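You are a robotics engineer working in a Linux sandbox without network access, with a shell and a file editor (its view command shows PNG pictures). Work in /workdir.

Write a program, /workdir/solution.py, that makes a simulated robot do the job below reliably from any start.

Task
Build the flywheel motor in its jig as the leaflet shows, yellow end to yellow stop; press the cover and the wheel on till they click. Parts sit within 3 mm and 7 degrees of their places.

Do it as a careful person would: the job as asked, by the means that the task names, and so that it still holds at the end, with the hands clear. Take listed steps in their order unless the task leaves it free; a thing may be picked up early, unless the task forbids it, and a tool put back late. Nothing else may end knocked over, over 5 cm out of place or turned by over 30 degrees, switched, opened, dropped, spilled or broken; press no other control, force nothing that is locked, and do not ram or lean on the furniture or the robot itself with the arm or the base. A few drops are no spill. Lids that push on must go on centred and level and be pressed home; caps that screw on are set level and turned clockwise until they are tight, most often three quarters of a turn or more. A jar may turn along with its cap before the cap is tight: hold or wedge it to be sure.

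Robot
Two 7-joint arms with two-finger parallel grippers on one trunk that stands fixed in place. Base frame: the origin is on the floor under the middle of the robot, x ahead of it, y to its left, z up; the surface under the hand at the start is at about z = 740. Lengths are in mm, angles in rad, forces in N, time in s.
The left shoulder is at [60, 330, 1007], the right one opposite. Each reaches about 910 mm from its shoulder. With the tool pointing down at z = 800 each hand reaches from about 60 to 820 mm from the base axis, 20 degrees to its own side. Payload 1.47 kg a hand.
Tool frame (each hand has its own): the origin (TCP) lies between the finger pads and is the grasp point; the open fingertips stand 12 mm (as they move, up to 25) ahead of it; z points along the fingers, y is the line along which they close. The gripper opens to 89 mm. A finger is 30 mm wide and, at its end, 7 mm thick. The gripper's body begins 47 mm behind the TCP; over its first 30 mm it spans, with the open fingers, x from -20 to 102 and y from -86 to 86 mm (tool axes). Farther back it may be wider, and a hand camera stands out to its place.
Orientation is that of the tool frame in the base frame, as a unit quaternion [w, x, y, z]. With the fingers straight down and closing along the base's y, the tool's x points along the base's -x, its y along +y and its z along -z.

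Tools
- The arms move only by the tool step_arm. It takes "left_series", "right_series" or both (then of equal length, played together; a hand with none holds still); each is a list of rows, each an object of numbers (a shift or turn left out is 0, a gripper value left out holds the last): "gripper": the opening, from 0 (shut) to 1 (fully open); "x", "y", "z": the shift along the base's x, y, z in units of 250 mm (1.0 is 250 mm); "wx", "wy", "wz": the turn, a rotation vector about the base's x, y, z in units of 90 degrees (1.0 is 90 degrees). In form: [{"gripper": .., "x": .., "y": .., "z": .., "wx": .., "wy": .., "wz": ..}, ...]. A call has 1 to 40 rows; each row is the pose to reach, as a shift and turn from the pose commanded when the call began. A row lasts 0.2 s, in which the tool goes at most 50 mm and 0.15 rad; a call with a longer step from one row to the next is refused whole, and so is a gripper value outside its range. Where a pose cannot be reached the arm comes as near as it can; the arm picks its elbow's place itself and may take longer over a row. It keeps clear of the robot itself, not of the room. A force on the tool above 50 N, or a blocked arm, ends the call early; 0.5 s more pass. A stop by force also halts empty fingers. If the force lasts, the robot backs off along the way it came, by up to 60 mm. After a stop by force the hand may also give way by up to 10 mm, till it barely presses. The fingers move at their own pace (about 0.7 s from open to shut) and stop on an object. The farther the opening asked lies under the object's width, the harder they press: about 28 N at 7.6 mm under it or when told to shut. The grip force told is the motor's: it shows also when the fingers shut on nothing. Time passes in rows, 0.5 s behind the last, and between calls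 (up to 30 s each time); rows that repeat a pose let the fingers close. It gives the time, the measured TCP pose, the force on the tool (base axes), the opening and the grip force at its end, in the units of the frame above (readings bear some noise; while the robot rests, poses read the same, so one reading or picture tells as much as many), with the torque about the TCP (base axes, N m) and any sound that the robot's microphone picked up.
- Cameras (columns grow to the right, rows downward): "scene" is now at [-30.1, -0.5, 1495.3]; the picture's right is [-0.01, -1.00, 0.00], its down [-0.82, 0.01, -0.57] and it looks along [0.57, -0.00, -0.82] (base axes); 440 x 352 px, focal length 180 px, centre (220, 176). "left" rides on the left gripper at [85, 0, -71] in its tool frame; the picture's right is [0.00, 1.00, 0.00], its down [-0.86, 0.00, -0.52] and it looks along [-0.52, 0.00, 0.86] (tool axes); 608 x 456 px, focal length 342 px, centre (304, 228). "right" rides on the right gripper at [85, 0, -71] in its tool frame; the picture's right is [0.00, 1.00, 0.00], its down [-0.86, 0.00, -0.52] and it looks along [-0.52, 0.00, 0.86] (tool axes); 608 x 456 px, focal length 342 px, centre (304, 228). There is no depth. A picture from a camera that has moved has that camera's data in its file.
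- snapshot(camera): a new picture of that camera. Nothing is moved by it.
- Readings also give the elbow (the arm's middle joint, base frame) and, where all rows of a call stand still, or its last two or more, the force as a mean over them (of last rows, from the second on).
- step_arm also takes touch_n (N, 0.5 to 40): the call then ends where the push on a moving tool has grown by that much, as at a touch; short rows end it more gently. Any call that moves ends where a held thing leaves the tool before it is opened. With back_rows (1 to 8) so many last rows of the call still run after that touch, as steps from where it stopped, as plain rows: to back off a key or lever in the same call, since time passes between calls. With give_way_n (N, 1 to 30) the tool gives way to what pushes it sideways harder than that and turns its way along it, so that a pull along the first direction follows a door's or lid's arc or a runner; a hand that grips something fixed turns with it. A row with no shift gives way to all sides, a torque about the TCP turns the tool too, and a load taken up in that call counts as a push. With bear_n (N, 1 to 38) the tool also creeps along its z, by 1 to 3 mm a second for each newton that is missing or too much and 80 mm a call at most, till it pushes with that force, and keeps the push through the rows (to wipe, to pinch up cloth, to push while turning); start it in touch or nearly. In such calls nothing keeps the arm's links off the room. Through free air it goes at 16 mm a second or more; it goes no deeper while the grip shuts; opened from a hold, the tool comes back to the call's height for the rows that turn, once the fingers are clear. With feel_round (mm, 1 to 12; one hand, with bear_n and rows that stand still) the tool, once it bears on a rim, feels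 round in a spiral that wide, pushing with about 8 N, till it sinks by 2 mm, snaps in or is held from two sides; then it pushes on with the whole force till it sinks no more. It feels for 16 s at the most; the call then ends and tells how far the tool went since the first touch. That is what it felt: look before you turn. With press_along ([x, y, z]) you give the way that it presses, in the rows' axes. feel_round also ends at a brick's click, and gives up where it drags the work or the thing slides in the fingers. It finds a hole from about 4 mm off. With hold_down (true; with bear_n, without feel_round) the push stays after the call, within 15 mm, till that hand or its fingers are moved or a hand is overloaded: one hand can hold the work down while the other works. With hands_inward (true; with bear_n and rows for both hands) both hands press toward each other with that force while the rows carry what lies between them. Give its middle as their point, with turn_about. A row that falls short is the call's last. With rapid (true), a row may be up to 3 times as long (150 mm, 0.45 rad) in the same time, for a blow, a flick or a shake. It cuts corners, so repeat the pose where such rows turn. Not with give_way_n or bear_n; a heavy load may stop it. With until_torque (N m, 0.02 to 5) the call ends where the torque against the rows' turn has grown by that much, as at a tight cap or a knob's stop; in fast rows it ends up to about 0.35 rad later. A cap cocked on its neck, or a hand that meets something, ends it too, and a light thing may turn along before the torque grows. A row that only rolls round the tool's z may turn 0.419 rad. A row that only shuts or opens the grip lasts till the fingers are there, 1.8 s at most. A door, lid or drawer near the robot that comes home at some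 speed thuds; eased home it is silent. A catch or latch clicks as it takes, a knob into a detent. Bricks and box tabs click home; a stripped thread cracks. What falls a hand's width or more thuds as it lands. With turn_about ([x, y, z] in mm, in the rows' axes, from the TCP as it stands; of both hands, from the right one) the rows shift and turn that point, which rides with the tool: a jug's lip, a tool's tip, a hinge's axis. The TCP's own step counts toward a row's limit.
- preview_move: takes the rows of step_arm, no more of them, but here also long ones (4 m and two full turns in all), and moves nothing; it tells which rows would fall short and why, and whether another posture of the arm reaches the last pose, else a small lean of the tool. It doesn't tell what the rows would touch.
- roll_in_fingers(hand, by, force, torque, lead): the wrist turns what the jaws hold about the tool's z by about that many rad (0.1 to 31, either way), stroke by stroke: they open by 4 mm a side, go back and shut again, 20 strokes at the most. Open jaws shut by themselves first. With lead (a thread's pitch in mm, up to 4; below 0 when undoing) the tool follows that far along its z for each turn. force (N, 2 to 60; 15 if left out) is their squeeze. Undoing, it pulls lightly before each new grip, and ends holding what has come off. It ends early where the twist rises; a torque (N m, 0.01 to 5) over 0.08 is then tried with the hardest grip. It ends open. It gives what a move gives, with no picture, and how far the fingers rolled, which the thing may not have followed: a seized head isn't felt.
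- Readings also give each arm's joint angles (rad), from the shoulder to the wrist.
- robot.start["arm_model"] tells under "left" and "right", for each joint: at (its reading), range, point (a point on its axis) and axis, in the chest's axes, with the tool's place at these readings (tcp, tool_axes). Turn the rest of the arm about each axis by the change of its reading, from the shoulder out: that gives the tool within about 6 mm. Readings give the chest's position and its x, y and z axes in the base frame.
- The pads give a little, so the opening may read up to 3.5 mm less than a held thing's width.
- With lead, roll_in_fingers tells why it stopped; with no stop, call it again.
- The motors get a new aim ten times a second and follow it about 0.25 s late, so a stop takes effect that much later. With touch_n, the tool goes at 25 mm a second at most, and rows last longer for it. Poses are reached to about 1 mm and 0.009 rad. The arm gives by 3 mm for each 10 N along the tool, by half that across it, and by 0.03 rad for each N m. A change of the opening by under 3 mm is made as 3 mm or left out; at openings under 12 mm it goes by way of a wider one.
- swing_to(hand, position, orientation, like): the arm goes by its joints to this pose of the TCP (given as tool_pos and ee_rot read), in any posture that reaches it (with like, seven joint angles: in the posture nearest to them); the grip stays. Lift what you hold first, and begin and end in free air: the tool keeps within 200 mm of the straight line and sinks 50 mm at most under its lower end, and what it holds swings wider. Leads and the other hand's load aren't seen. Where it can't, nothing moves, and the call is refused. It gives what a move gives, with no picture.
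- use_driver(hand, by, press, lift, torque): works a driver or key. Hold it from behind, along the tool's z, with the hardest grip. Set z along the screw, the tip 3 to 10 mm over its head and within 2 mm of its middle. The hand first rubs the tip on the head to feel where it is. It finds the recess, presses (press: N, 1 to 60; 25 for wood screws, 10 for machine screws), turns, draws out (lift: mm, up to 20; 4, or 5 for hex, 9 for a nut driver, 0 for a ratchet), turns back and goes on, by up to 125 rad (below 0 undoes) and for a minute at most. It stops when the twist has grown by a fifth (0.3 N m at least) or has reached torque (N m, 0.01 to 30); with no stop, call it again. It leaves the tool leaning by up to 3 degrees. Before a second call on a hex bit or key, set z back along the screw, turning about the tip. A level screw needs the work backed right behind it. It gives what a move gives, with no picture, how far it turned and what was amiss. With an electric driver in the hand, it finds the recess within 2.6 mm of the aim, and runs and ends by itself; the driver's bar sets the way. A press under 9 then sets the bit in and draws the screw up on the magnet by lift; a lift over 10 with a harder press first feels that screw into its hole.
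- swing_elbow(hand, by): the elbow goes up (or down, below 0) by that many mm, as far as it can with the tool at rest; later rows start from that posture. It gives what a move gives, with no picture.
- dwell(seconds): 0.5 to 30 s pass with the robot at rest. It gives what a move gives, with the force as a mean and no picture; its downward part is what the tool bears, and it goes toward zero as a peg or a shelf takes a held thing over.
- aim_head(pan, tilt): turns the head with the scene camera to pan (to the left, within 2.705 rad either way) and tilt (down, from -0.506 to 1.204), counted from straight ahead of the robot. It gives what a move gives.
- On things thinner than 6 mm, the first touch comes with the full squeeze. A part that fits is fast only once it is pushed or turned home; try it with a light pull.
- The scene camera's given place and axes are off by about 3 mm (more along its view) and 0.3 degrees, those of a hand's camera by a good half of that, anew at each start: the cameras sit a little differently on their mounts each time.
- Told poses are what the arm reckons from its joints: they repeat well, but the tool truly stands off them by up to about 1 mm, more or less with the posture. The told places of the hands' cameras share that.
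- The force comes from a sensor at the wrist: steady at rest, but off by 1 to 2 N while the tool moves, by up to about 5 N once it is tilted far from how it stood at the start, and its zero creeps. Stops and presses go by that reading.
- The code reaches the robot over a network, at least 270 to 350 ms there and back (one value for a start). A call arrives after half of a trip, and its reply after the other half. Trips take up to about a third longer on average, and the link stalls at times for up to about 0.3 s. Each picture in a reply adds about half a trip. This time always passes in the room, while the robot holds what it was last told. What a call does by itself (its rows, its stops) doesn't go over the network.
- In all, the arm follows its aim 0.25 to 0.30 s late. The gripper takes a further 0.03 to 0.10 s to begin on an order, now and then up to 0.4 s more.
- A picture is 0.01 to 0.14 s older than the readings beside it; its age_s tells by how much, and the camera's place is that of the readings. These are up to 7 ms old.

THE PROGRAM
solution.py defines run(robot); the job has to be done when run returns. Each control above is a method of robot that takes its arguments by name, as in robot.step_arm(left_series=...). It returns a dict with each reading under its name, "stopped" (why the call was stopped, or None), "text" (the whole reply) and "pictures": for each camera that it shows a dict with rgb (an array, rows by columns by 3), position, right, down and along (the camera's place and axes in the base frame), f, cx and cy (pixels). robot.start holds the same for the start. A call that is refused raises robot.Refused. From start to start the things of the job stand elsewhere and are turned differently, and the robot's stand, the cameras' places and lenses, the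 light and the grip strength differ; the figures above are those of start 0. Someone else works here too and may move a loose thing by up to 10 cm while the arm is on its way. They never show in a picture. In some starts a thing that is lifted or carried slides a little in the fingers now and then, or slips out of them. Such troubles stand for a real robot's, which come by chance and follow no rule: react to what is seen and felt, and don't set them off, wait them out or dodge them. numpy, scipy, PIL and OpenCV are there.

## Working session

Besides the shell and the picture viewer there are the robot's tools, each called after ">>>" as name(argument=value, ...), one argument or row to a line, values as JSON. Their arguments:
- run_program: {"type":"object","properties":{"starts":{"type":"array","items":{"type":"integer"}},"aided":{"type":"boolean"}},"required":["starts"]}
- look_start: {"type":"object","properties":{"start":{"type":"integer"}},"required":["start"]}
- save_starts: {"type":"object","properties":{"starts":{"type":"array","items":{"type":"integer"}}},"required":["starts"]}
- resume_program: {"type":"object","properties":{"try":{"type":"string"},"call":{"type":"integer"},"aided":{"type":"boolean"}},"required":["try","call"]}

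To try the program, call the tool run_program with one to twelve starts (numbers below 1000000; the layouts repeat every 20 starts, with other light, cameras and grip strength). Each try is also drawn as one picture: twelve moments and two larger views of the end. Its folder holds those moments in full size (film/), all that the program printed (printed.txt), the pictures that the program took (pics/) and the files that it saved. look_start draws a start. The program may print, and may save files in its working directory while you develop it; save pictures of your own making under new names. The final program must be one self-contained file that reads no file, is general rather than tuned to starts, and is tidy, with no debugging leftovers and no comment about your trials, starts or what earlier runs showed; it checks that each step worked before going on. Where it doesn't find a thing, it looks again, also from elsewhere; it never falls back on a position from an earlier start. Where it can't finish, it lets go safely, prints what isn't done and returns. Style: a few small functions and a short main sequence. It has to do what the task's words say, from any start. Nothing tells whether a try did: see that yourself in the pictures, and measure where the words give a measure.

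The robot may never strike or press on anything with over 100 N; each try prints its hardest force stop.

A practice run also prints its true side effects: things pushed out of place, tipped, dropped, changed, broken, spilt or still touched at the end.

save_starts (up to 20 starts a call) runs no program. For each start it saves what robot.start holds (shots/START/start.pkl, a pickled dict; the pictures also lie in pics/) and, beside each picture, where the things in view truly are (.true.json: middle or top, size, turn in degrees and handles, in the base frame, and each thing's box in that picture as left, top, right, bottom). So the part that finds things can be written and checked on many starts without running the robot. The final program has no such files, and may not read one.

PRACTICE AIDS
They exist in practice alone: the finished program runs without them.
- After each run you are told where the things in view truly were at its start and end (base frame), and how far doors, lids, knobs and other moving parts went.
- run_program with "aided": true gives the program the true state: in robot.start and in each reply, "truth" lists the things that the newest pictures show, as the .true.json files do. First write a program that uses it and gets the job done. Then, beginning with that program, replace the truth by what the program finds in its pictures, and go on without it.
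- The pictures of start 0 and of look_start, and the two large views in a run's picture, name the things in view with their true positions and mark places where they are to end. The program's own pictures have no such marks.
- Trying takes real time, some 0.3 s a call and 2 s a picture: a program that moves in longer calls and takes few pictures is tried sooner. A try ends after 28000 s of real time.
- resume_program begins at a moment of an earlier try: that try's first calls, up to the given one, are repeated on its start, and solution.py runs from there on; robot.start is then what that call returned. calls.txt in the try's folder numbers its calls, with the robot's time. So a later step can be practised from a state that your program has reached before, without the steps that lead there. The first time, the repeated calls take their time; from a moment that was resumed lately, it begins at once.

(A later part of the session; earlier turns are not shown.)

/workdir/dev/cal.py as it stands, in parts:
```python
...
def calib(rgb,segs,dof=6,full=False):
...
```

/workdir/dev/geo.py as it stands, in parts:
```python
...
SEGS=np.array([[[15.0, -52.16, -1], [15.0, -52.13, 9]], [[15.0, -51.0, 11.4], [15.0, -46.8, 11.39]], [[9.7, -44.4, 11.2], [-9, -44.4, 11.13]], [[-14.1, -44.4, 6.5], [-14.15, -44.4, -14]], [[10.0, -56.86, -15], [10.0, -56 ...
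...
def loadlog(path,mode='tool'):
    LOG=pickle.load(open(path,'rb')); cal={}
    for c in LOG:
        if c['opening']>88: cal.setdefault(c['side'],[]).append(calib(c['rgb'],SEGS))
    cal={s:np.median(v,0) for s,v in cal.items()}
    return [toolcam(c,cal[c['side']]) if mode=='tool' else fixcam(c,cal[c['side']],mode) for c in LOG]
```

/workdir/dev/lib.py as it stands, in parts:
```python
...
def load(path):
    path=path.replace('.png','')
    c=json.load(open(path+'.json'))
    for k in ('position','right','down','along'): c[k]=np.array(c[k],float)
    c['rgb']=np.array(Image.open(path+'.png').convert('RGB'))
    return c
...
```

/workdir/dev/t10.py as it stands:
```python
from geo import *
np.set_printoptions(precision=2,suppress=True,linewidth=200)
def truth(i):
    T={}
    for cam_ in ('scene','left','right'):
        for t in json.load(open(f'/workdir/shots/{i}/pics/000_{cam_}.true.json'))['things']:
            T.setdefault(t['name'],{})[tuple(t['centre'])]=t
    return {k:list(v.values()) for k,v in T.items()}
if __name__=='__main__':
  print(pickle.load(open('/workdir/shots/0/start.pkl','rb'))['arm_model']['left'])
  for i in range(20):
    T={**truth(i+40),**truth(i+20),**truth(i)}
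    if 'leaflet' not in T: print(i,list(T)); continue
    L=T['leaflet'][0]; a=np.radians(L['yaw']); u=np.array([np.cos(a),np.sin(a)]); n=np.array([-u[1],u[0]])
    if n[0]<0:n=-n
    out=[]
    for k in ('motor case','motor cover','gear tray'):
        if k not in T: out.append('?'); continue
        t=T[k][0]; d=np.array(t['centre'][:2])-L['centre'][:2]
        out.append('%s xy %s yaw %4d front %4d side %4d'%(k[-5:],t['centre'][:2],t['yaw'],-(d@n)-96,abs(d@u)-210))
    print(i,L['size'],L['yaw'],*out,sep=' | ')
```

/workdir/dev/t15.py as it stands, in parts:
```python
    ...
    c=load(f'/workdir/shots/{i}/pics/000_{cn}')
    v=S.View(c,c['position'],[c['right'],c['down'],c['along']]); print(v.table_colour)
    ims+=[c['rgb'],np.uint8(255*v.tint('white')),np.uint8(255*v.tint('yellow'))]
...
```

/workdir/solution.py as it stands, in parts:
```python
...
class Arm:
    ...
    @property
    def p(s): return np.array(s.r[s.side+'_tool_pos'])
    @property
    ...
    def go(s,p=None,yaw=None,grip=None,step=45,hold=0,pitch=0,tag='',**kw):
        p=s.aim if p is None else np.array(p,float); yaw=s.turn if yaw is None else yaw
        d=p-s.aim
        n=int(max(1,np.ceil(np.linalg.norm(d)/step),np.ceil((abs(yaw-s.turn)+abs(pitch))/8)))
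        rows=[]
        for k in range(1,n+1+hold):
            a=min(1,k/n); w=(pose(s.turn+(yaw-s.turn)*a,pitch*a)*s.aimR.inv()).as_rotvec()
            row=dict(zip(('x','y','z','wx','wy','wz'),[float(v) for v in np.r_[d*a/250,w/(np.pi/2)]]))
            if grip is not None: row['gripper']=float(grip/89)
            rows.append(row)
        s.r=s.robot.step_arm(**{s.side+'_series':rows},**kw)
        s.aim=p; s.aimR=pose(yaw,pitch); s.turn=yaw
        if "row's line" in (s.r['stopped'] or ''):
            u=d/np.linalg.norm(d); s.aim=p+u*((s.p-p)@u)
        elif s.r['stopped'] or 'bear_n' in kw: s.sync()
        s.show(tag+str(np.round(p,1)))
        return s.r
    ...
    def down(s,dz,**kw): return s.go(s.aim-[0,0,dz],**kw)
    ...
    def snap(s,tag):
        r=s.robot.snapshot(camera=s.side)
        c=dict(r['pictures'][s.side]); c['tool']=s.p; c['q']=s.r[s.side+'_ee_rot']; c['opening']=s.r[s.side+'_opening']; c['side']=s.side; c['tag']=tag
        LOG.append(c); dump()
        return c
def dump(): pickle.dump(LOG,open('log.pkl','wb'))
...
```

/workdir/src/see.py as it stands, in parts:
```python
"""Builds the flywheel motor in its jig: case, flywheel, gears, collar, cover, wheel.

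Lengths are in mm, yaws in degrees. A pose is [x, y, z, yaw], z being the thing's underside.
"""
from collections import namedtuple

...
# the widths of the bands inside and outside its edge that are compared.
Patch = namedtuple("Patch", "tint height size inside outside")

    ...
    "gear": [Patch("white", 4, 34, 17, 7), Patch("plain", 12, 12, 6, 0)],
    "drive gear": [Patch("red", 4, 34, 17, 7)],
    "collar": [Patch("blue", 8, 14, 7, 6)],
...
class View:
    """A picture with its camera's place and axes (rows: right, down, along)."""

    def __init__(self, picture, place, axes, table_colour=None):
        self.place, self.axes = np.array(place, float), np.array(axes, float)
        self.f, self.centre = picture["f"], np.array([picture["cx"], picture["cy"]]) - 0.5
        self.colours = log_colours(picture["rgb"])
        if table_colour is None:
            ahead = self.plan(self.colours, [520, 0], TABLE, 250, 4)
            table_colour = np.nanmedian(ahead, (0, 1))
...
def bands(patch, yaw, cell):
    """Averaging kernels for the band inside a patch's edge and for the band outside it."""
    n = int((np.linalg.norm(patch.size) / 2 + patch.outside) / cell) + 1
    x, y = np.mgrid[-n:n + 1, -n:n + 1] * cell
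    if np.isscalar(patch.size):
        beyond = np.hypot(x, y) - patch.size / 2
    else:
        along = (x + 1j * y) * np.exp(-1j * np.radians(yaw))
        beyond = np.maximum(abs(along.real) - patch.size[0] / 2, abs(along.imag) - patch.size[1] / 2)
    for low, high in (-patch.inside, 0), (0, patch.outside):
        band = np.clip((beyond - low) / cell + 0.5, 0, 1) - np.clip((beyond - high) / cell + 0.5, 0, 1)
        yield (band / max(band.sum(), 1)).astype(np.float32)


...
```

View /workdir/view/a.png

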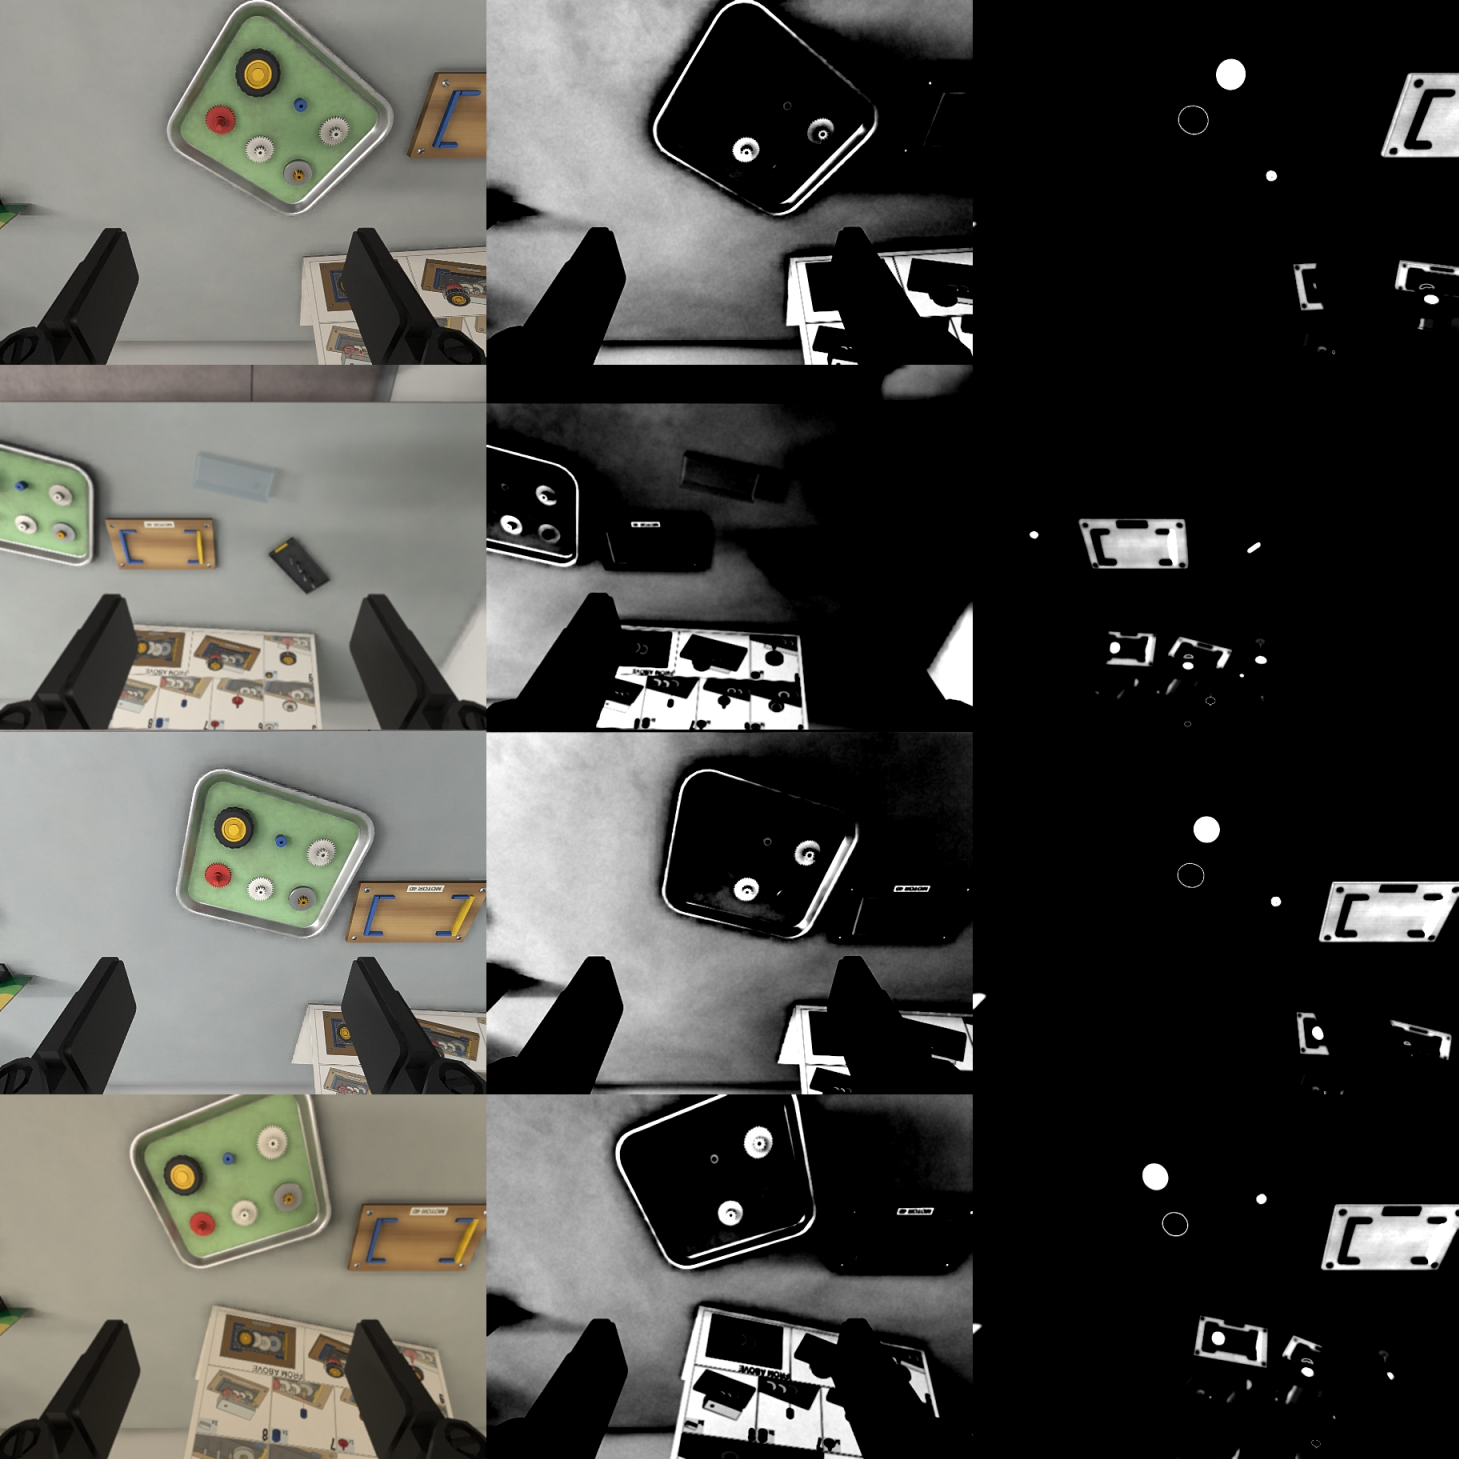

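```bash
cd /workdir/src; cat > main.py <<'E'
"""Builds the flywheel motor in its jig: case, flywheel, gears, collar, cover, wheel.

Lengths are in mm and yaws in degrees. A pose is [x, y, z, yaw], with z at the thing's underside.
The jig, the case and the cover have their x along their length, away from the yellow end.
"""
from collections import namedtuple

import cv2
import numpy as np
from scipy.ndimage import map_coordinates
from scipy.optimize import least_squares
from scipy.spatial.transform import Rotation

# ---------------------------------------------------------------- the things

TABLE, MAT, PLATE = 740.0, 744.0, 750.0
PINS = [(-33.8, 0.0), (-11.2, 3.1), (11.3, -1.2), (33.9, 0.0)]
ATTEMPTS = 6

# kind: what it looks like; rest: the level it lies on; grip: the fingertips' height on it;
# width: where it is gripped; seat: its place in the case; clear: the level it is carried at.
Part = namedtuple("Part", "name kind side rest grip width seat clear snaps")
PARTS = [
    Part("case", "case", "left", TABLE, 1.5, 54, (0, 0, 0), 780, False),
    Part("flywheel", "flywheel", "right", MAT, 6.5, 11, (*PINS[0], 3.6), 789, False),
    Part("first gear", "gear", "right", MAT, 5.5, 11, (*PINS[1], 10.9), 789, False),
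    Part("second gear", "gear", "right", MAT, 5.5, 11, (*PINS[2], 16.2), 789, False),
    Part("drive gear", "drive gear", "right", MAT, 11, 8, (*PINS[3], 20.8), 789, False),
    Part("collar", "collar", "right", MAT, 4, 12, (*PINS[0], 18.8), 804, False),
    Part("cover", "cover", "left", TABLE, 12, 47, (0, 0, 3.0), 804, True),
    Part("wheel", "wheel", "right", MAT, 2, 46, (*PINS[3], 36.5), 804, True),
]
HEIGHTS = {"cover": 32, "wheel": 15}

# A patch of one tint: its height on the thing, its size (a diameter, or length and width) and
# the widths of the bands inside and outside its edge that are compared.
Patch = namedtuple("Patch", "tint height size inside outside")
LOOKS = {
    "jig": [Patch("wood", 10, (175, 99), 18, 12)],
    "case": [Patch("dark", 7, (120, 54), 27, 14)],
    "cover": [Patch("haze", 20, (116, 52), 26, 14)],
    "flywheel": [Patch("yellow", 12, 13, 7, 10)],
    "gear": [Patch("white", 4, 34, 9, 7), Patch("plain", 12, 12, 6, 0)],
    "drive gear": [Patch("red", 4, 34, 17, 7)],
    "collar": [Patch("blue", 8, 14, 7, 6)],
    "wheel": [Patch("yellow", 15, 27, 14, 8), Patch("dark", 15, 44, 7, 0)],
}
# What gives a round part's axis exactly, also between the fingers.
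MARKS = {
    "flywheel": Patch("shade", 15, 4.2, 2.1, 1.6),
    "gear": Patch("shade", 13, 4.2, 2.1, 1.6),
    "drive gear": Patch("red", 2, 35, 3, 3),
    "collar": Patch("shade", 12, 4.2, 2.1, 1.6),
    "wheel": Patch("yellow", 15, 27, 2, 2),
}


def box(length, width, low, high, x=0.0):
    return np.array([[x + i * length / 2, j * width / 2, z] for i in (-1, 1) for j in (-1, 1) for z in (low, high)])


# The boxes whose outlines give an oblong thing's pose exactly.
BOXES = {
    "jig": [("warm", box(175, 98.7, 0, 10))],
    "case": [("shade", box(119.4, 53.8, 0, 9)), ("warm", box(3, 24, 9, 9.3, x=-58.4))],
    "cover": [("cool", box(113, 47, 0, 32))],
}

# Each tint is a function of the logs of red/green, blue/green and brightness, less the table's.
TINTS = {
    "wood": lambda r, b, l: np.clip((r - b - 0.15) / 0.25, 0, 1),
    "dark": lambda r, b, l: np.clip((-l - 0.2) / 0.45, 0, 1),
    "haze": lambda r, b, l: 1.7 * np.clip(np.minimum((b - r + 0.03) / 0.13, (l + 0.7) / 0.2), 0, 1),
    "yellow": lambda r, b, l: np.clip(np.minimum((r - b - 0.3) / 0.3, (0.6 - r) / 0.15), 0, 1),
    "white": lambda r, b, l: np.clip((l + r + b) / 0.45, -1.5, 1.5),
    "plain": lambda r, b, l: np.clip((0.5 - abs(r - b)) / 0.3, 0, 1),
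    "red": lambda r, b, l: np.clip((r - 0.3) / 0.3, 0, 1),
    "blue": lambda r, b, l: np.clip((b - r - 0.15) / 0.35, 0, 1),
    "shade": lambda r, b, l: -2 * np.exp(l / 2),
    "warm": lambda r, b, l: r - b,
    "cool": lambda r, b, l: b - r,
}

# ---------------------------------------------------------------- the hand and its camera, in tool axes

DOWN = Rotation.from_euler("y", 180, degrees=True)
CAMERA_PLACE = np.array([85.0, 0.0, -70.0])
CAMERA_AXES = np.array([[0, 1, 0], [-0.8559, 0, -0.5172], [-0.5172, 0, 0.8559]])
OPEN = 89.0
# The outline of one open finger, and the part of the picture that it fills.
FINGER_EDGES = np.array([
    [[15, -52.16, -1], [15, -52.13, 9]], [[15, -51, 11.4], [15, -46.8, 11.39]],
    [[9.7, -44.4, 11.2], [-9, -44.4, 11.13]], [[-14.1, -44.4, 6.5], [-14.15, -44.4, -14]],
    [[10, -56.86, -15], [10, -56.76, -2.5]]])
FINGER_PIXELS = np.array([[115, 272], [160, 272], [190, 345], [150, 456], [0, 456], [0, 400]])


class Trouble(Exception):
    """The job cannot go on."""


def turn(yaw):
    return Rotation.from_euler("z", yaw, degrees=True)


def placed(pose, points):
    return pose[:3] + turn(pose[3]).apply(points)


def apart(a, b):
    return np.hypot(*(a[:2] - b[:2]))


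def fingertip(opening):
    """How far the fingertips stand ahead of the TCP."""
    return np.sqrt(55 ** 2 - (opening / 2 - 9) ** 2) - 29.7


# ---------------------------------------------------------------- seeing

class View:
    """A picture with its camera's place and axes (rows: right, down, along)."""

    def __init__(self, picture, place, axes, table_colour=None):
        self.place, self.axes = np.array(place, float), np.array(axes, float)
        self.f, self.centre = picture["f"], np.array([picture["cx"], picture["cy"]]) - 0.5
        red, green, blue = cv2.split(np.log(cv2.GaussianBlur(np.float32(picture["rgb"]), (0, 0), 0.8) + 8))
        self.colours = np.dstack([red - green, blue - green, green])
        if table_colour is None:
            table_colour = np.nanmedian(self.plan(self.colours, [520, 0], TABLE, 250, 4), (0, 1))
        self.table_colour = table_colour
        self.colours -= table_colour

    def project(self, points):
        seen = (points - self.place) @ self.axes.T
        return self.centre + self.f * seen[..., :2] / np.maximum(seen[..., 2:], 1)

    def tint(self, name):
        return TINTS[name](*cv2.split(self.colours))

    def hide(self, pixels):
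        cv2.fillConvexPoly(self.colours, cv2.convexHull(np.int32(pixels)), (np.nan,) * 3)

    def plan(self, image, middle, z, reach, cell):
        """The image laid on the level z, indexed [x, y] round middle; NaN where it is not seen."""
        steps = np.arange(-round(reach / cell), round(reach / cell) + 1) * cell
        points = np.stack(np.meshgrid(middle[0] + steps, middle[1] + steps, z, indexing="ij"), -1)
        pixels = np.float32(self.project(points[:, :, 0]))
        return cv2.remap(image, pixels, None, cv2.INTER_LINEAR, borderValue=(np.nan,) * 3)


def bands(patch, yaw, cell):
    """Averaging kernels for the band inside a patch's edge and for the band outside it."""
    n = int((np.linalg.norm(patch.size) / 2 + patch.outside) / cell) + 1
    x, y = np.mgrid[-n:n + 1, -n:n + 1] * cell
    if np.isscalar(patch.size):
        beyond = np.hypot(x, y) - patch.size / 2
    else:
        own = (x + 1j * y) * np.exp(-1j * np.radians(yaw))
        beyond = np.maximum(abs(own.real) - patch.size[0] / 2, abs(own.imag) - patch.size[1] / 2)
    for low, high in (-patch.inside, 0), (0, patch.outside):
        band = np.clip((beyond - low) / cell + 0.5, 0, 1) - np.clip((beyond - high) / cell + 0.5, 0, 1)
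        yield np.float32(band / max(band.sum(), 1))


def match(views, patches, near, reach, cell):
    """The pose within reach of near at which all views show all patches best, and its score."""
    span = reach + max(np.linalg.norm(p.size) / 2 + p.outside for p in patches)
    plans = [(p, v.plan(v.tint(p.tint), near, near[2] + p.height, span, cell)) for p in patches for v in views]
    n = len(plans[0][1]) // 2
    offsets = np.mgrid[-n:n + 1, -n:n + 1] * cell
    pose, best = None, -np.inf
    for yaw in [0] if np.isscalar(patches[0].size) else range(0, 180, 5):
        score = np.where(np.hypot(*offsets) <= reach, np.inf, -9)
        for patch, plan in plans:
            inner, outer = bands(patch, yaw, cell)
            score = np.minimum(score, cv2.filter2D(np.nan_to_num(plan, nan=-1), -1, inner)
                               - cv2.filter2D(np.nan_to_num(plan, nan=1), -1, outer))
        i, j = np.unravel_index(score.argmax(), score.shape)
        if score[i, j] > best:
            pose, best = np.r_[near[:2] + offsets[:, i, j], near[2], yaw], score[i, j]
    return pose, best


def edge_points(view, edges):
    """Points along edges (n x 2 x 3), and the picture's direction to the left of the edge at each."""
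    points, normals = [], []
    for start, end in edges:
        du, dv = view.project(end) - view.project(start)
        count = int(np.clip(np.hypot(du, dv) / 3, 1, 40))
        points.append(start + (end - start) * (np.arange(count)[:, None] + 0.5) / count)
        normals.append(np.tile([dv, -du] / np.hypot(du, dv), (count, 1)))
    return np.concatenate(points), np.concatenate(normals)


def steepest_fall(image, pixels, normals, reach):
    """How far along each normal the image falls most steeply."""
    steps = np.arange(-reach - 1, reach + 1.1, 0.5)
    at = pixels[:, None] + normals[:, None] * steps[:, None]
    profile = map_coordinates(image, [at[..., 1], at[..., 0]], order=1, mode="nearest")
    fall = np.nan_to_num(profile[:, :-2] - profile[:, 2:])
    k, rows = fall[:, 1:-1].argmax(1) + 1, np.arange(len(fall))
    before, peak, after = fall[rows, k - 1], fall[rows, k], fall[rows, k + 1]
    return steps[k + 1] + 0.5 * np.clip(0.5 * (after - before) / np.maximum(2 * peak - before - after, 1e-6), -1, 1)


def fit_edges(view, outlines, pivot, slack):
    """Shifts and turns outlines (tint, edges) about pivot onto the picture's edges.

    slack is the expected size of the three shifts and turns (rad). Returns these, and the
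    share of the outlines that was seen.
    """
    images = [view.tint(tint) for tint, _ in outlines]
    points, normals = zip(*(edge_points(view, edges) for _, edges in outlines))
    owner = np.concatenate([np.full(len(p), k) for k, p in enumerate(points)])
    points, normals, scale = np.concatenate(points), np.concatenate(normals), np.r_[slack, 0.5]

    def pixels(change):
        motion = change * scale
        moved = pivot + motion[:3] + Rotation.from_rotvec(motion[3:6]).apply(points - pivot)
        return view.project(moved) + normals * motion[6]

    def misfit(change):
        return np.r_[((pixels(change) - found) * normals).sum(1), 0.3 * change]

    change = np.zeros(7)
    for reach in 16, 8, 3, 2:
        found = pixels(change)
        for k, image in enumerate(images):
            own = owner == k
            found[own] += normals[own] * steepest_fall(image, found[own], normals[own], reach)[:, None]
        change = least_squares(misfit, change, loss="cauchy", f_scale=reach / 6).x
    return (change * scale)[:6], np.mean(abs(misfit(change)[:-7]) < 0.7)


def fit_boxes(view, kind, pose, slack=(3, 3, 0, 0, 0, 0.05)):
    """An oblong thing's exact pose, its tilt, and the share of its outline that was seen."""
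    outlines = []
    for tint, corners in BOXES[kind]:
        corners = placed(pose, corners)
        hull = corners[cv2.convexHull(np.float32(view.project(corners)), returnPoints=False).ravel()]
        outlines.append((tint, np.stack([hull, np.roll(hull, -1, 0)], 1)))
    motion, share = fit_edges(view, outlines, pose[:3], slack)
    return pose + [*motion[:3], np.degrees(motion[5])], np.degrees(np.hypot(*motion[3:5])), share


def camera_mount(picture):
    """The hand camera's place and axes, from how it sees the open fingers, and the share seen."""
    view = View(picture, CAMERA_PLACE, CAMERA_AXES, table_colour=np.float32([0, 0, 5]))
    edges = np.concatenate([FINGER_EDGES, FINGER_EDGES[:, ::-1] * [1, -1, 1]])
    return fit_edges(view, [("shade", edges)], CAMERA_PLACE, [3, 3, 3, 0.003, 0.003, 0.003])


def right_way_round(view, kind, pose):
    """The pose, turned by half a turn if need be, by the yellow end or the cover's hole; else None."""
    patch, x = {"jig": (Patch("warm", 16, 5, 3, 6), -63), "case": (Patch("warm", 9, 3, 2, 6), -58.4),
                "cover": (Patch("warm", 32, 9.5, 5, 4), PINS[3][0])}[kind]
    poses = [pose, pose + [0, 0, 0, 180]]
    scores = [match([view], [patch], placed(p, [x, 0, 0]), 1.5, 0.5)[1] for p in poses]
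    return poses[np.argmax(scores)] if max(scores) > max(2 * min(scores), 0.015) else None


def measure(view, kind, near):
    """The exact pose of a thing that is expected near a pose, or None if it is not there."""
    pose, score = match([view], LOOKS[kind], near, 25, 2 if kind in BOXES else 1)
    if score < 0.4:
        return None
    if kind in MARKS:
        return match([view], [MARKS[kind]], pose, 3, 0.2)[0]
    pose = right_way_round(view, kind, fit_boxes(view, kind, pose)[0])
    if pose is None:
        return None
    pose, _, share = fit_boxes(view, kind, pose)
    return pose if share > 0.5 else None


# ---------------------------------------------------------------- moving

class Hand:
    """One arm with its tool pointing down. Its yaw is the direction in which its camera looks."""

    def __init__(self, robot, side):
        self.robot, self.side, self.reply = robot, side, robot.start
        self.sign = 1 if side == "left" else -1
        self.aim, self.aim_rotation, self.yaw = self.place, self.rotation, 0.0
        self.mounts, self.table_colour = [], None
        self.table_colour = self.view(robot.start["pictures"][side]).table_colour

    @property
    def place(self):
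        return np.array(self.reply[self.side + "_tool_pos"], float)

    @property
    def rotation(self):
        return Rotation.from_quat(np.roll(self.reply[self.side + "_ee_rot"], -1))

    @property
    def opening(self):
        return self.reply[self.side + "_opening"]

    def view(self, picture):
        if self.opening > OPEN - 1 and len(self.mounts) < 7:
            mount, share = camera_mount(picture)
            if share > 0.8:
                self.mounts.append(mount)
        mount = np.median(self.mounts, 0) if self.mounts else np.zeros(6)
        twist = Rotation.from_rotvec(mount[3:]).inv()
        place = self.place + self.rotation.apply(CAMERA_PLACE - twist.apply(mount[:3]))
        return View(picture, place, (self.rotation * twist).apply(CAMERA_AXES), self.table_colour)

    def look(self):
        return self.view(self.robot.snapshot(camera=self.side)["pictures"][self.side])

    def move(self, to, yaw=None, opening=None, step=45, **limits):
        """Goes straight to a place; returns whether it got there without a stop."""
        to, yaw = np.array(to, float), self.yaw if yaw is None else yaw
        way = to - self.aim
        count = int(np.clip(np.ceil(max(np.linalg.norm(way) / step, abs(yaw - self.yaw) / 7.5)), 1, 40))
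        rows = []
        for share in np.arange(1, count + 1) / count:
            rotation = turn(self.yaw + share * (yaw - self.yaw)) * DOWN
            values = np.r_[share * way / 250, (rotation * self.aim_rotation.inv()).as_rotvec() / (np.pi / 2)]
            rows.append(dict(zip(("x", "y", "z", "wx", "wy", "wz"), values.tolist())))
            if opening is not None:
                rows[-1]["gripper"] = min(opening / OPEN, 1.0)
        self.reply = self.robot.step_arm(**{self.side + "_series": rows}, **limits)
        self.aim, self.aim_rotation, self.yaw = to, rotation, yaw
        stopped = self.reply["stopped"]
        if stopped and "row's line" in stopped:
            self.aim = to + way * ((self.place - to) @ way) / (way @ way)
        elif stopped:
            self.aim, self.aim_rotation = self.place, self.rotation
            self.yaw += (self.aim_rotation * rotation.inv()).as_rotvec(degrees=True)[2]
        return not stopped

    def level(self, z, **how):
        return self.move([*self.aim[:2], z], **how)

    def grip(self, opening):
        self.move(self.aim, opening=opening)

    def travel(self, to, yaw=None, opening=None):
        """Goes to a place with the empty hand, above everything on the table."""
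        high = max(to[2], 850)
        if self.aim[2] < 840:
            self.level(850)
        if not (self.move([*to[:2], high], yaw, opening) and (high == to[2] or self.move(to, step=20))):
            raise Trouble(f"the {self.side} arm was stopped on its way")

    def park(self):
        self.travel([450, 270 * self.sign, 1000], 90 * self.sign, OPEN)

    def wrist_yaw(self, pose):
        """The yaw along an oblong thing that keeps the wrist in its range."""
        least = np.degrees(np.arctan2(pose[1] - 330, pose[0] - 60)) + 20
        return least + (pose[3] - least) % 180


# ---------------------------------------------------------------- the steps

def find_jig(robot, hand):
    picture = robot.start["pictures"]["scene"]
    scene = View(picture, picture["position"], [picture[axis] for axis in ("right", "down", "along")])
    pose, score = match([scene], LOOKS["jig"], np.array([530, 0, TABLE]), 220, 4)
    if score < 0.4:
        raise Trouble("the jig is not to be seen")
    pose = survey_jig(hand, pose, hand.wrist_yaw(pose))
    return pose


def survey_jig(hand, jig, yaw):
    for back, z in (20, 850), (35, 880), (10, 900):
        hand.travel(placed(np.r_[jig[:2], 0, yaw], [-back, 0, z]), yaw, OPEN)
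        pose = measure(hand.look(), "jig", jig)
        if pose is not None:
            return pose
    raise Trouble("the jig cannot be made out")


def survey_case(hand, case, yaw):
    for back, z in (0, 830), (15, 850), (25, 880):
        hand.travel(placed(np.r_[case[:2], 0, yaw], [-back, 0, z]), yaw, OPEN)
        pose, _, share = fit_boxes(hand.look(), "case", case)
        if share > 0.5 and apart(pose, case) < 3:
            return pose
    raise Trouble("the case is not seen in the jig")


def search(hand, part, jig, lookout):
    """A loose part's rough pose, from two places, so that what the leaflet pictures does not count."""
    x, y, z = lookout
    views = []
    for across in 0, -110:
        hand.travel([x + across, y, z], 90 * hand.sign, OPEN)
        views.append(hand.look())
        views[-1].hide(FINGER_PIXELS)
        views[-1].hide([608, 0] + FINGER_PIXELS * [-1, 1])
        views[-1].hide(views[-1].project(placed(jig, box(120, 54, 10, 50))))
    middle = np.array([x - 20, y + 170 * hand.sign, part.rest])
    pose, score = match(views, LOOKS[part.kind], middle, 330, 4 if part.kind in BOXES else 2)
    return pose if score > 0.5 else None


def hover(hand, part, pose):
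    """Looks at a part from just above it; gives its exact pose, or None if it is gone."""
    yaw = hand.wrist_yaw(pose) if part.kind in BOXES else -90
    hand.travel([*pose[:2], 800], yaw, OPEN)
    return measure(hand.look(), part.kind, pose)


def locate(hand, part, jig):
    for x, y, z in (0, -10, 1000), (0, 150, 1000), (-40, -120, 1020), (40, 60, 1060):
        pose = search(hand, part, jig, [jig[0] + x, jig[1] + y * hand.sign, z])
        if pose is not None:
            pose = hover(hand, part, pose)
        if pose is not None:
            return pose
    raise Trouble(f"the {part.name} is not to be found")


def in_hand(hand, part, expected):
    """The held part's pose from the tool as it is seen now, or None if it is not seen there."""
    tool = np.r_[hand.place, hand.yaw]
    near = np.r_[placed(tool, expected[:3]), hand.yaw + expected[3]]
    if part.kind in MARKS:
        pose, score = match([hand.look()], [MARKS[part.kind]], near, 4, 0.2)
    else:
        pose, tilt, score = fit_boxes(hand.look(), part.kind, near, (2, 1, 2, 0.01, 0.03, 0.02))
    return np.r_[turn(-hand.yaw).apply(pose[:3] - hand.place), pose[3] - hand.yaw if part.kind in BOXES else 0]


def pick(hand, part, pose):
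    """Grips a part; gives its pose from the tool, or None."""
    yaw = hand.wrist_yaw(pose) if part.kind in BOXES else hand.yaw
    depth = part.grip + fingertip(part.width)
    hand.move([*pose[:2], hand.aim[2]], yaw, part.width + 17)
    if not hand.level(pose[2] + depth, step=3, touch_n=5):
        return None
    hand.grip(0)
    if abs(hand.opening - part.width) > 3:
        hand.grip(part.width + 17)
        return None
    return in_hand(hand, part, np.array([0, 0, pose[2] - hand.place[2], pose[3] - yaw]))


def tool_pose(target, held, yaw):
    """Where the tool has to be for the part that it holds to be at the pose target."""
    return target[:3] - turn(yaw).apply(held[:3])


def place(hand, part, held, seat, yaw):
    """Carries a held part over its seat and lowers it in; tells whether it went home."""
    goal = tool_pose(seat, held, yaw)
    high = part.clear - held[2]
    hand.level(high, step=10)
    in_hand(hand, part, held)
    hand.move([*goal[:2], high], yaw, step=25)
    in_hand(hand, part, held)
    hand.level(goal[2] - 2, step=1.5, touch_n=4)
    if hand.aim[2] > goal[2] + 2.5:
        hand.level(goal[2] - 2, step=1, touch_n=9)
    return hand.place[2] < goal[2] + 3


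def press(hand, part, seat):
    """Presses a part home with the shut fingertips; tells whether it snapped in."""
    top = seat[2] + HEIGHTS[part.kind] + fingertip(0)
    hand.level(top + 25, step=10)
    hand.move([*seat[:2], top + 25], opening=0)
    hand.level(top + 6, step=10)
    heard = False
    for force in 5, 15, 25, 35:
        hand.level(top - 25, step=1, touch_n=force)
        heard = "snap" in hand.reply["text"]
        if heard:
            break
    hand.level(top + 25, step=10)
    return heard


def mount(hand, part, jig, case):
    for attempt in range(ATTEMPTS):
        pose = locate(hand, part, jig)
        yaw = -90 + (jig[3] + 90 + 90) % 180 - 90
        if part.kind in BOXES:
            yaw = (jig[3] + hand.wrist_yaw(pose) - pose[3]) % 360
            case = survey_case(hand, case, yaw) if part.kind == "cover" else survey_jig(hand, jig, yaw) + [0, 0, 10, 0]
            pose = hover(hand, part, pose)
        held = None if pose is None else pick(hand, part, pose)
        if held is None:
            continue
        if part.kind in BOXES:
            yaw = (case[3] - held[3]) % 360
        seat = placed(case, part.seat)
        if not place(hand, part, held, seat, yaw):
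            raise Trouble(f"the {part.name} did not go on")
        hand.grip(part.width + 10)
        if part.snaps and not press(hand, part, seat):
            raise Trouble(f"the {part.name} did not click")
        return case
    raise Trouble(f"the {part.name} could not be picked")


def run(robot):
    hands = {side: Hand(robot, side) for side in ("left", "right")}
    try:
        hands["right"].park()
        jig = find_jig(robot, hands["left"])
        case, last = jig + [0, 0, 10, 0], hands["left"]
        for part in PARTS:
            hand = hands[part.side]
            if hand is not last:
                last.park()
            last = hand
            if part.side == "right":
                case = survey_case(hand, case, (jig[3] + 180) % 360 - 180)
            case = mount(hand, part, jig, case)
        survey_case(hand, case, (jig[3] + 180) % 360 - 180)
        hand.park()
    except Trouble as trouble:
        print("Not done:", trouble)
E
cat > debug.py <<'E'


# ======== debugging hooks (development only)
import pickle, sys, inspect
np.set_printoptions(precision=2, suppress=True, linewidth=200)
LOG = []
def _stack():
    fs = [f for f in inspect.stack(0) if f.filename == inspect.stack(0)[0].filename and not f.function.startswith('_') and f.function not in ('run', '<module>')]
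    part = next((f.frame.f_locals['part'].name for f in fs if 'part' in f.frame.f_locals), '')
    return part + ':' + '<'.join(f.function for f in fs[:3])
def _look(self):
    r = self.robot.snapshot(camera=self.side); pic = r['pictures'][self.side]; v = self.view(pic)
    LOG.append(dict(tag=_stack(), side=self.side, png=cv2.imencode('.png', pic['rgb'])[1], f=pic['f'], cx=pic['cx'], cy=pic['cy'], place=v.place, axes=v.axes, table=v.table_colour,
                    tool=self.place, q=self.reply[self.side + '_ee_rot'], yaw=self.yaw, opening=self.opening, truth=r.get('truth'), mounts=list(self.mounts)))
    print('  look', len(LOG) - 1, LOG[-1]['tag'])
    return v
Hand.look = _look
_move0 = Hand.move
def _move(self, to, yaw=None, opening=None, step=45, **kw):
    ok = _move0(self, to, yaw, opening, step, **kw); r = self.reply; k = self.side + '_'
    extra = [l for l in r['text'].split('\n') if l and not l.startswith(('left_', 'right_', 'time_s', 'chest', 'head pan', 'left joints', 'right joints', 'stopped', 'truth'))]
    stop = (r['stopped'] or '').replace('the force on the tool changed by as much as was asked', 'touch').replace("; the commanded pose now lies on the row's line, as far along as the tool got", '')
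    print('%5.0f %s %-28s to %s yaw %.1f err %s F %s op %.1f q %s el %s %s %s %s' % (r['time_s'], self.side[0], _stack()[:28], np.round(to, 1), self.yaw, np.round(self.place - np.array(to), 1), r[k + 'wrist_force'], self.opening,
          ','.join('%.1f' % q for q in r[k + 'joint angles']), np.round(r[k + 'elbow'])[1:].astype(int), kw or '', stop and 'STOP ' + stop, extra or ''))
    return ok
Hand.move = _move
def _wrap(name):
    f = globals()[name]
    def _g(*a, **k):
        out = f(*a, **k)
        if name == 'camera_mount' or not any(x.function == 'right_way_round' for x in inspect.stack(0)) or name == 'match':
            what = [x if isinstance(x, str) else x.name if isinstance(x, Part) else x[0].tint for x in a if isinstance(x, (str, Part)) or isinstance(x, list) and isinstance(x[0], Patch)]
            print('     ', name, *what, *[np.round(o, 3) if o is not None else None for o in (out if isinstance(out, tuple) else [out])])
        return out
    globals()[name] = _g
for _n in ('match', 'fit_boxes', 'camera_mount', 'in_hand'): _wrap(_n)
_run0 = run
def run(robot):
    try: _run0(robot)
    finally: pickle.dump(LOG, open('log.pkl', 'wb'))
E
cat > build.sh <<'E'
#!/bin/bash
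cd /workdir/src
if [ "$1" = clean ]; then cp main.py ../solution.py; else cat main.py debug.py > ../solution.py; fi
E
chmod +x build.sh; ./build.sh; cd ../dev; cat > t16.py <<'E'
import sys; sys.path.insert(0,'/workdir/src')
from t10 import *
import main as S
for i in (0,1,2,22):
  for cn in ('left','right'):
    c=load(f'/workdir/shots/{i}/pics/000_{cn}'); m,sh=S.camera_mount(c); p=calib(c['rgb'],SEGS)
    print(-m[:3],np.degrees(-m[3:]),sh,'|',p[:3],np.degrees(p[3:6]))
L=loadlog('../runs/004_start2/log.pkl')
for i in range(12,27):
    c=L[i]; v=S.View(c,c['position'],[c['right'],c['down'],c['along']])
    near={'case':[579,129,740.],'cover':[400,77,740.],'jig':[500,-90,740.]}[c['tag']]
    print(c['tag'],S.measure(v,c['tag'],np.array(near)))
E
python t16.py
```

```text
[ 0.72  0.81 -3.85] [-0.2  -0.01  0.01] 1.0 | [ 0.72  0.65 -3.86] [-0.24  0.   -0.04]
[-0.91 -0.06 -0.86] [ 0.1  -0.05 -0.09] 0.9920634920634921 | [-0.89  0.06 -0.82] [ 0.14 -0.07 -0.06]
[-0.56 -0.2  -0.03] [-0.02  0.05  0.04] 0.9841269841269841 | [-0.52  0.01  0.  ] [0.03 0.02 0.13]
[-0.77  0.66  2.34] [-0.02 -0.03  0.09] 0.9920634920634921 | [-0.76  0.55  2.37] [-0.06 -0.03  0.05]
[-1.    2.52  0.72] [-0.04 -0.02 -0.12] 0.9920634920634921 | [-1.01  2.31  0.69] [-0.11  0.01 -0.19]
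[-1.25 -0.    0.29] [-0.18 -0.23 -0.04] 0.9761904761904762 | [-1.25 -0.32  0.31] [-0.26 -0.23 -0.16]
[ 0.73 -0.63 -2.68] [-0.2  -0.2  -0.08] 0.9841269841269841 | [ 0.79 -1.   -2.59] [-0.28 -0.27 -0.21]
[-0.47 -0.23  0.61] [-0.09 -0.07  0.06] 0.9761904761904762 | [-1.73  3.62 -3.2 ] [-0.13  0.99  1.96]
case [579.05 128.69 740.    26.25]
case [578.6  128.46 740.    26.22]
case [579.17 128.51 740.    26.19]
case [578.95 128.23 740.    26.13]
case [580.99 129.52 740.    26.22]
case [578.79 128.36 740.    26.12]
cover [398.74  77.61 740.   338.88]
cover [399.94  77.37 740.   338.83]
cover [399.49  77.25 740.   338.63]
cover None
cover [399.59  77.28 740.   338.82]
jig [500.07 -89.58 740.   269.95]
jig [500.13 -90.01 740.   270.01]
jig None
jig None
```

>>> run_program(
  starts=[2,0],
  aided=true,
)

```text
start 2: the program ran to its end; ended at 12 s after 6 calls; force stops 1, the hardest at 55 N; side effects: none; picture: runs/010_start2/film.png
truly, at the start (base frame, mm): motor case middle [579.0, 129.0, 755.0], turned 26.0 degrees; flywheel middle [440.0, -279.0, 751.0], turned -71.0 degrees; double gear middle [461.0, -335.0, 750.0], turned -31.0 degrees; double gear middle [376.0, -303.0, 750.0], turned 9.0 degrees; drive gear middle [477.0, -393.0, 757.0], turned 49.0 degrees; collar middle [393.0, -355.0, 750.0], turned -71.0 degrees; motor cover middle [400.0, 77.0, 756.0], turned -21.0 degrees; road wheel middle [413.0, -411.0, 751.0], turned -71.0 degrees; gear tray middle [428.0, -346.0, 748.0], turned -71.0 degrees; leaflet middle [761.0, -206.0, 873.0], turned -104.0 degrees
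truly, at the end (base frame, mm): motor case middle [579.0, 129.0, 755.0], turned 26.0 degrees; flywheel middle [440.0, -279.0, 751.0], turned -71.0 degrees; double gear middle [461.0, -335.0, 750.0], turned -31.0 degrees; double gear middle [376.0, -303.0, 750.0], turned 9.0 degrees; drive gear middle [477.0, -393.0, 757.0], turned 49.0 degrees; collar middle [393.0, -355.0, 750.0], turned -71.0 degrees; motor cover middle [400.0, 77.0, 756.0], turned -21.0 degrees; road wheel middle [413.0, -411.0, 751.0], turned -71.0 degrees; gear tray middle [428.0, -346.0, 748.0], turned -71.0 degrees; leaflet middle [761.0, -206.0, 873.0], turned -104.0 degrees
      camera_mount [ 1.   -2.52 -0.72  0.    0.    0.  ] 0.992
      camera_mount [ 1.25  0.   -0.29  0.    0.    0.  ] 0.976
    3 r :travel<park                 to [ 450 -270 1000] yaw -90.0 err [-0.2  0.5  0.5] F [0.2, -0.2, 0.2] op 88.7 q 0.8,-0.3,-0.6,2.2,-0.2,1.2,-1.2 el [-392 1298]   
      match wood [490. -88. 740.  90.] 0.658
    7 l :travel<survey_jig<find_jig  to [ 490. -108.  850.] yaw 90.0 err [-0.2  0.3  0.1] F [0.1, -0.2, 0.0] op 88.7 q 0.8,0.6,0.0,1.5,-0.0,1.0,-0.8 el [ 184 1219]   
      camera_mount [ 0.96 -2.52 -0.76  0.    0.    0.  ] 1.0
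  look 0 :survey_jig<find_jig
      match wood [500. -92. 740.  90.] 0.812
      fit_boxes jig [499.49 -90.23 740.    90.1 ] 0.0 1.0
      match warm [ 499.6  -151.73  740.      0.  ] -0.233
      match warm [500.38 -26.23 740.     0.  ] 0.216
      fit_boxes jig [499.49 -90.23 740.   270.1 ] 0.0 1.0
   10 l case:travel<search<locate    to [ 499.5 -100.2 1000. ] yaw 90.0 err [-0.3  0.6 -0.2] F [0.1, -0.2, -0.3] op 88.7 q 0.7,0.5,0.1,1.3,-0.0,1.4,-0.8 el [ 202 1238]   
      camera_mount [ 0.61 -2.76 -1.17 -0.    0.01  0.  ] 0.929
  look 1 case:search<locate<mount
   12 l case:travel<search<locate    to [ 389.5 -100.2 1000. ] yaw 99.7 err [37.5 16.5  1.3] F [0.7, -0.7, 0.2] op 88.7 q 0.8,0.3,0.1,1.5,0.0,1.4,-0.6 el [ 230 1269]  STOP stopped in row 3 (right hand): the force on the tool passed its limit at 55 N (the readings are from after the stop) (hand on the other arm); the commanded pose is now the measured one ['stops so far: 1, the hardest at 55 N']
Not done: the left arm was stopped on its way

start 0: the program ran to its end; ended at 40 s after 26 calls; force stops 0; side effects: none; picture: runs/010_start0/film.png
truly, at the start (base frame, mm): motor case middle [421.0, -2.0, 755.0], turned -55.0 degrees; flywheel middle [491.0, -183.0, 751.0], turned -59.0 degrees; double gear middle [525.0, -233.0, 750.0], turned -19.0 degrees; double gear middle [435.0, -220.0, 750.0], turned 21.0 degrees; drive gear middle [553.0, -286.0, 757.0], turned 61.0 degrees; collar middle [462.0, -268.0, 750.0], turned -59.0 degrees; motor cover middle [534.0, 201.0, 756.0], turned 123.0 degrees; road wheel middle [494.0, -317.0, 751.0], turned -59.0 degrees; gear tray middle [495.0, -251.0, 748.0], turned -59.0 degrees
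truly, at the end (base frame, mm): motor case middle [426.0, 85.0, 755.0], turned -56.0 degrees; flywheel middle [491.0, -183.0, 751.0], turned -59.0 degrees; double gear middle [525.0, -233.0, 750.0], turned -19.0 degrees; double gear middle [435.0, -220.0, 750.0], turned 21.0 degrees; drive gear middle [553.0, -286.0, 757.0], turned 61.0 degrees; collar middle [462.0, -268.0, 750.0], turned -59.0 degrees; motor cover middle [534.0, 201.0, 756.0], turned 123.0 degrees; road wheel middle [494.0, -317.0, 751.0], turned -59.0 degrees; gear tray middle [495.0, -251.0, 748.0], turned -59.0 degrees; leaflet middle [854.0, -26.0, 873.0], turned -108.0 degrees
1.0,0.3,-0.2,2.2,0.1,0.7,-0.3 el [ 219 1268]   
      camera_mount [-1.71 -1.79  2.87 -0.    0.01 -0.  ] 0.817
  look 3 case:hover<locate<mount
      match dark [427.73  21.52 740.    50.  ] 0.177
   18 l case:level<travel<search     to [421.7  -2.5 850. ] yaw 125.0 err [0.1 0.7 0.4] F [-0.1, -0.2, 0.1] op 88.8 q 1.0,0.2,-0.2,2.1,0.1,0.8,-0.3 el [ 242 1281]   
   20 l case:travel<search<locate    to [ 549.7  159.5 1000. ] yaw 90.0 err [-0.5  0.3 -0.3] F [0.2, -0.4, 0.2] op 88.8 q 0.6,0.1,-0.3,1.8,0.1,1.2,-1.3 el [ 289 1290]   
      camera_mount [-0.75 -0.59  3.74  0.01  0.    0.  ] 1.0
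  look 4 case:search<locate<mount
   22 l case:travel<search<locate    to [ 439.7  159.5 1000. ] yaw 90.0 err [0.8 0.2 0.7] F [0.0, 0.0, -0.1] op 88.8 q 0.8,-0.2,-0.3,2.2,-0.1,1.2,-1.1 el [ 351 1304]   
      camera_mount [-0.76 -0.68  3.72  0.01  0.    0.  ] 0.976
  look 5 case:search<locate<mount
      match dark [409.73 109.52 740.   130.  ] 0.381
   27 l case:travel<search<locate    to [ 509.7 -110.5 1020. ] yaw 90.0 err [-0.  -0.   1.3] F [0.0, -0.2, 0.2] op 88.8 q 0.9,0.6,-0.1,1.1,0.1,1.5,-0.8 el [ 179 1222]   
  look 6 case:search<locate<mount
   28 l case:travel<search<locate    to [ 399.7 -110.5 1020. ] yaw 90.0 err [22.3 12.2  0.6] F [40.6, -5.6, -2.2] op 88.8 q 1.0,0.3,-0.1,1.4,0.1,1.4,-0.6 el [ 215 1266]   
  look 7 case:search<locate<mount
      match dark [433.73  79.52 740.   110.  ] 0.428
   32 l case:travel<search<locate    to [ 589.7   69.5 1060. ] yaw 90.0 err [-0.7 -0.4  0.7] F [0.0, -0.2, 0.0] op 88.8 q 0.7,0.4,-0.3,1.2,0.1,1.5,-1.2 el [ 239 1253]   
  look 8 case:search<locate<mount
   35 l case:travel<search<locate    to [ 479.7   69.5 1060. ] yaw 90.0 err [ 0.6 -0.  -0.2] F [0.2, 0.0, 0.0] op 88.8 q 0.8,0.1,-0.2,1.7,0.0,1.4,-1.0 el [ 292 1297]   
  look 9 case:search<locate<mount
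      match dark [425.73  83.52 740.   125.  ] 0.87
   38 l case:travel<hover<locate     to [425.7  83.5 850. ] yaw 125.0 err [ 0.2 -0.4 -0.3] F [-0.4, -0.2, 0.2] op 88.8 q 0.8,0.1,-0.2,2.3,0.0,0.8,-0.4 el [ 284 1295]   
   39 l case:travel<hover<locate     to [425.7  83.5 800. ] yaw 125.0 err [ 0.5  0.2 -0.1] F [-0.1, -0.2, 0.2] op 88.8 q 0.8,0.2,-0.2,2.3,0.1,0.6,-0.4 el [ 259 1284]   
  look 10 case:hover<locate<mount
      match dark [425.73  83.52 740.   125.  ] 0.769
      fit_boxes case [426.    84.04 740.   124.31] 0.0 0.691
      match warm [458.92  34.3  740.     0.  ] -0.002
      match warm [394.09 133.28 740.     0.  ] 0.002
Not done: the case is not to be found
```

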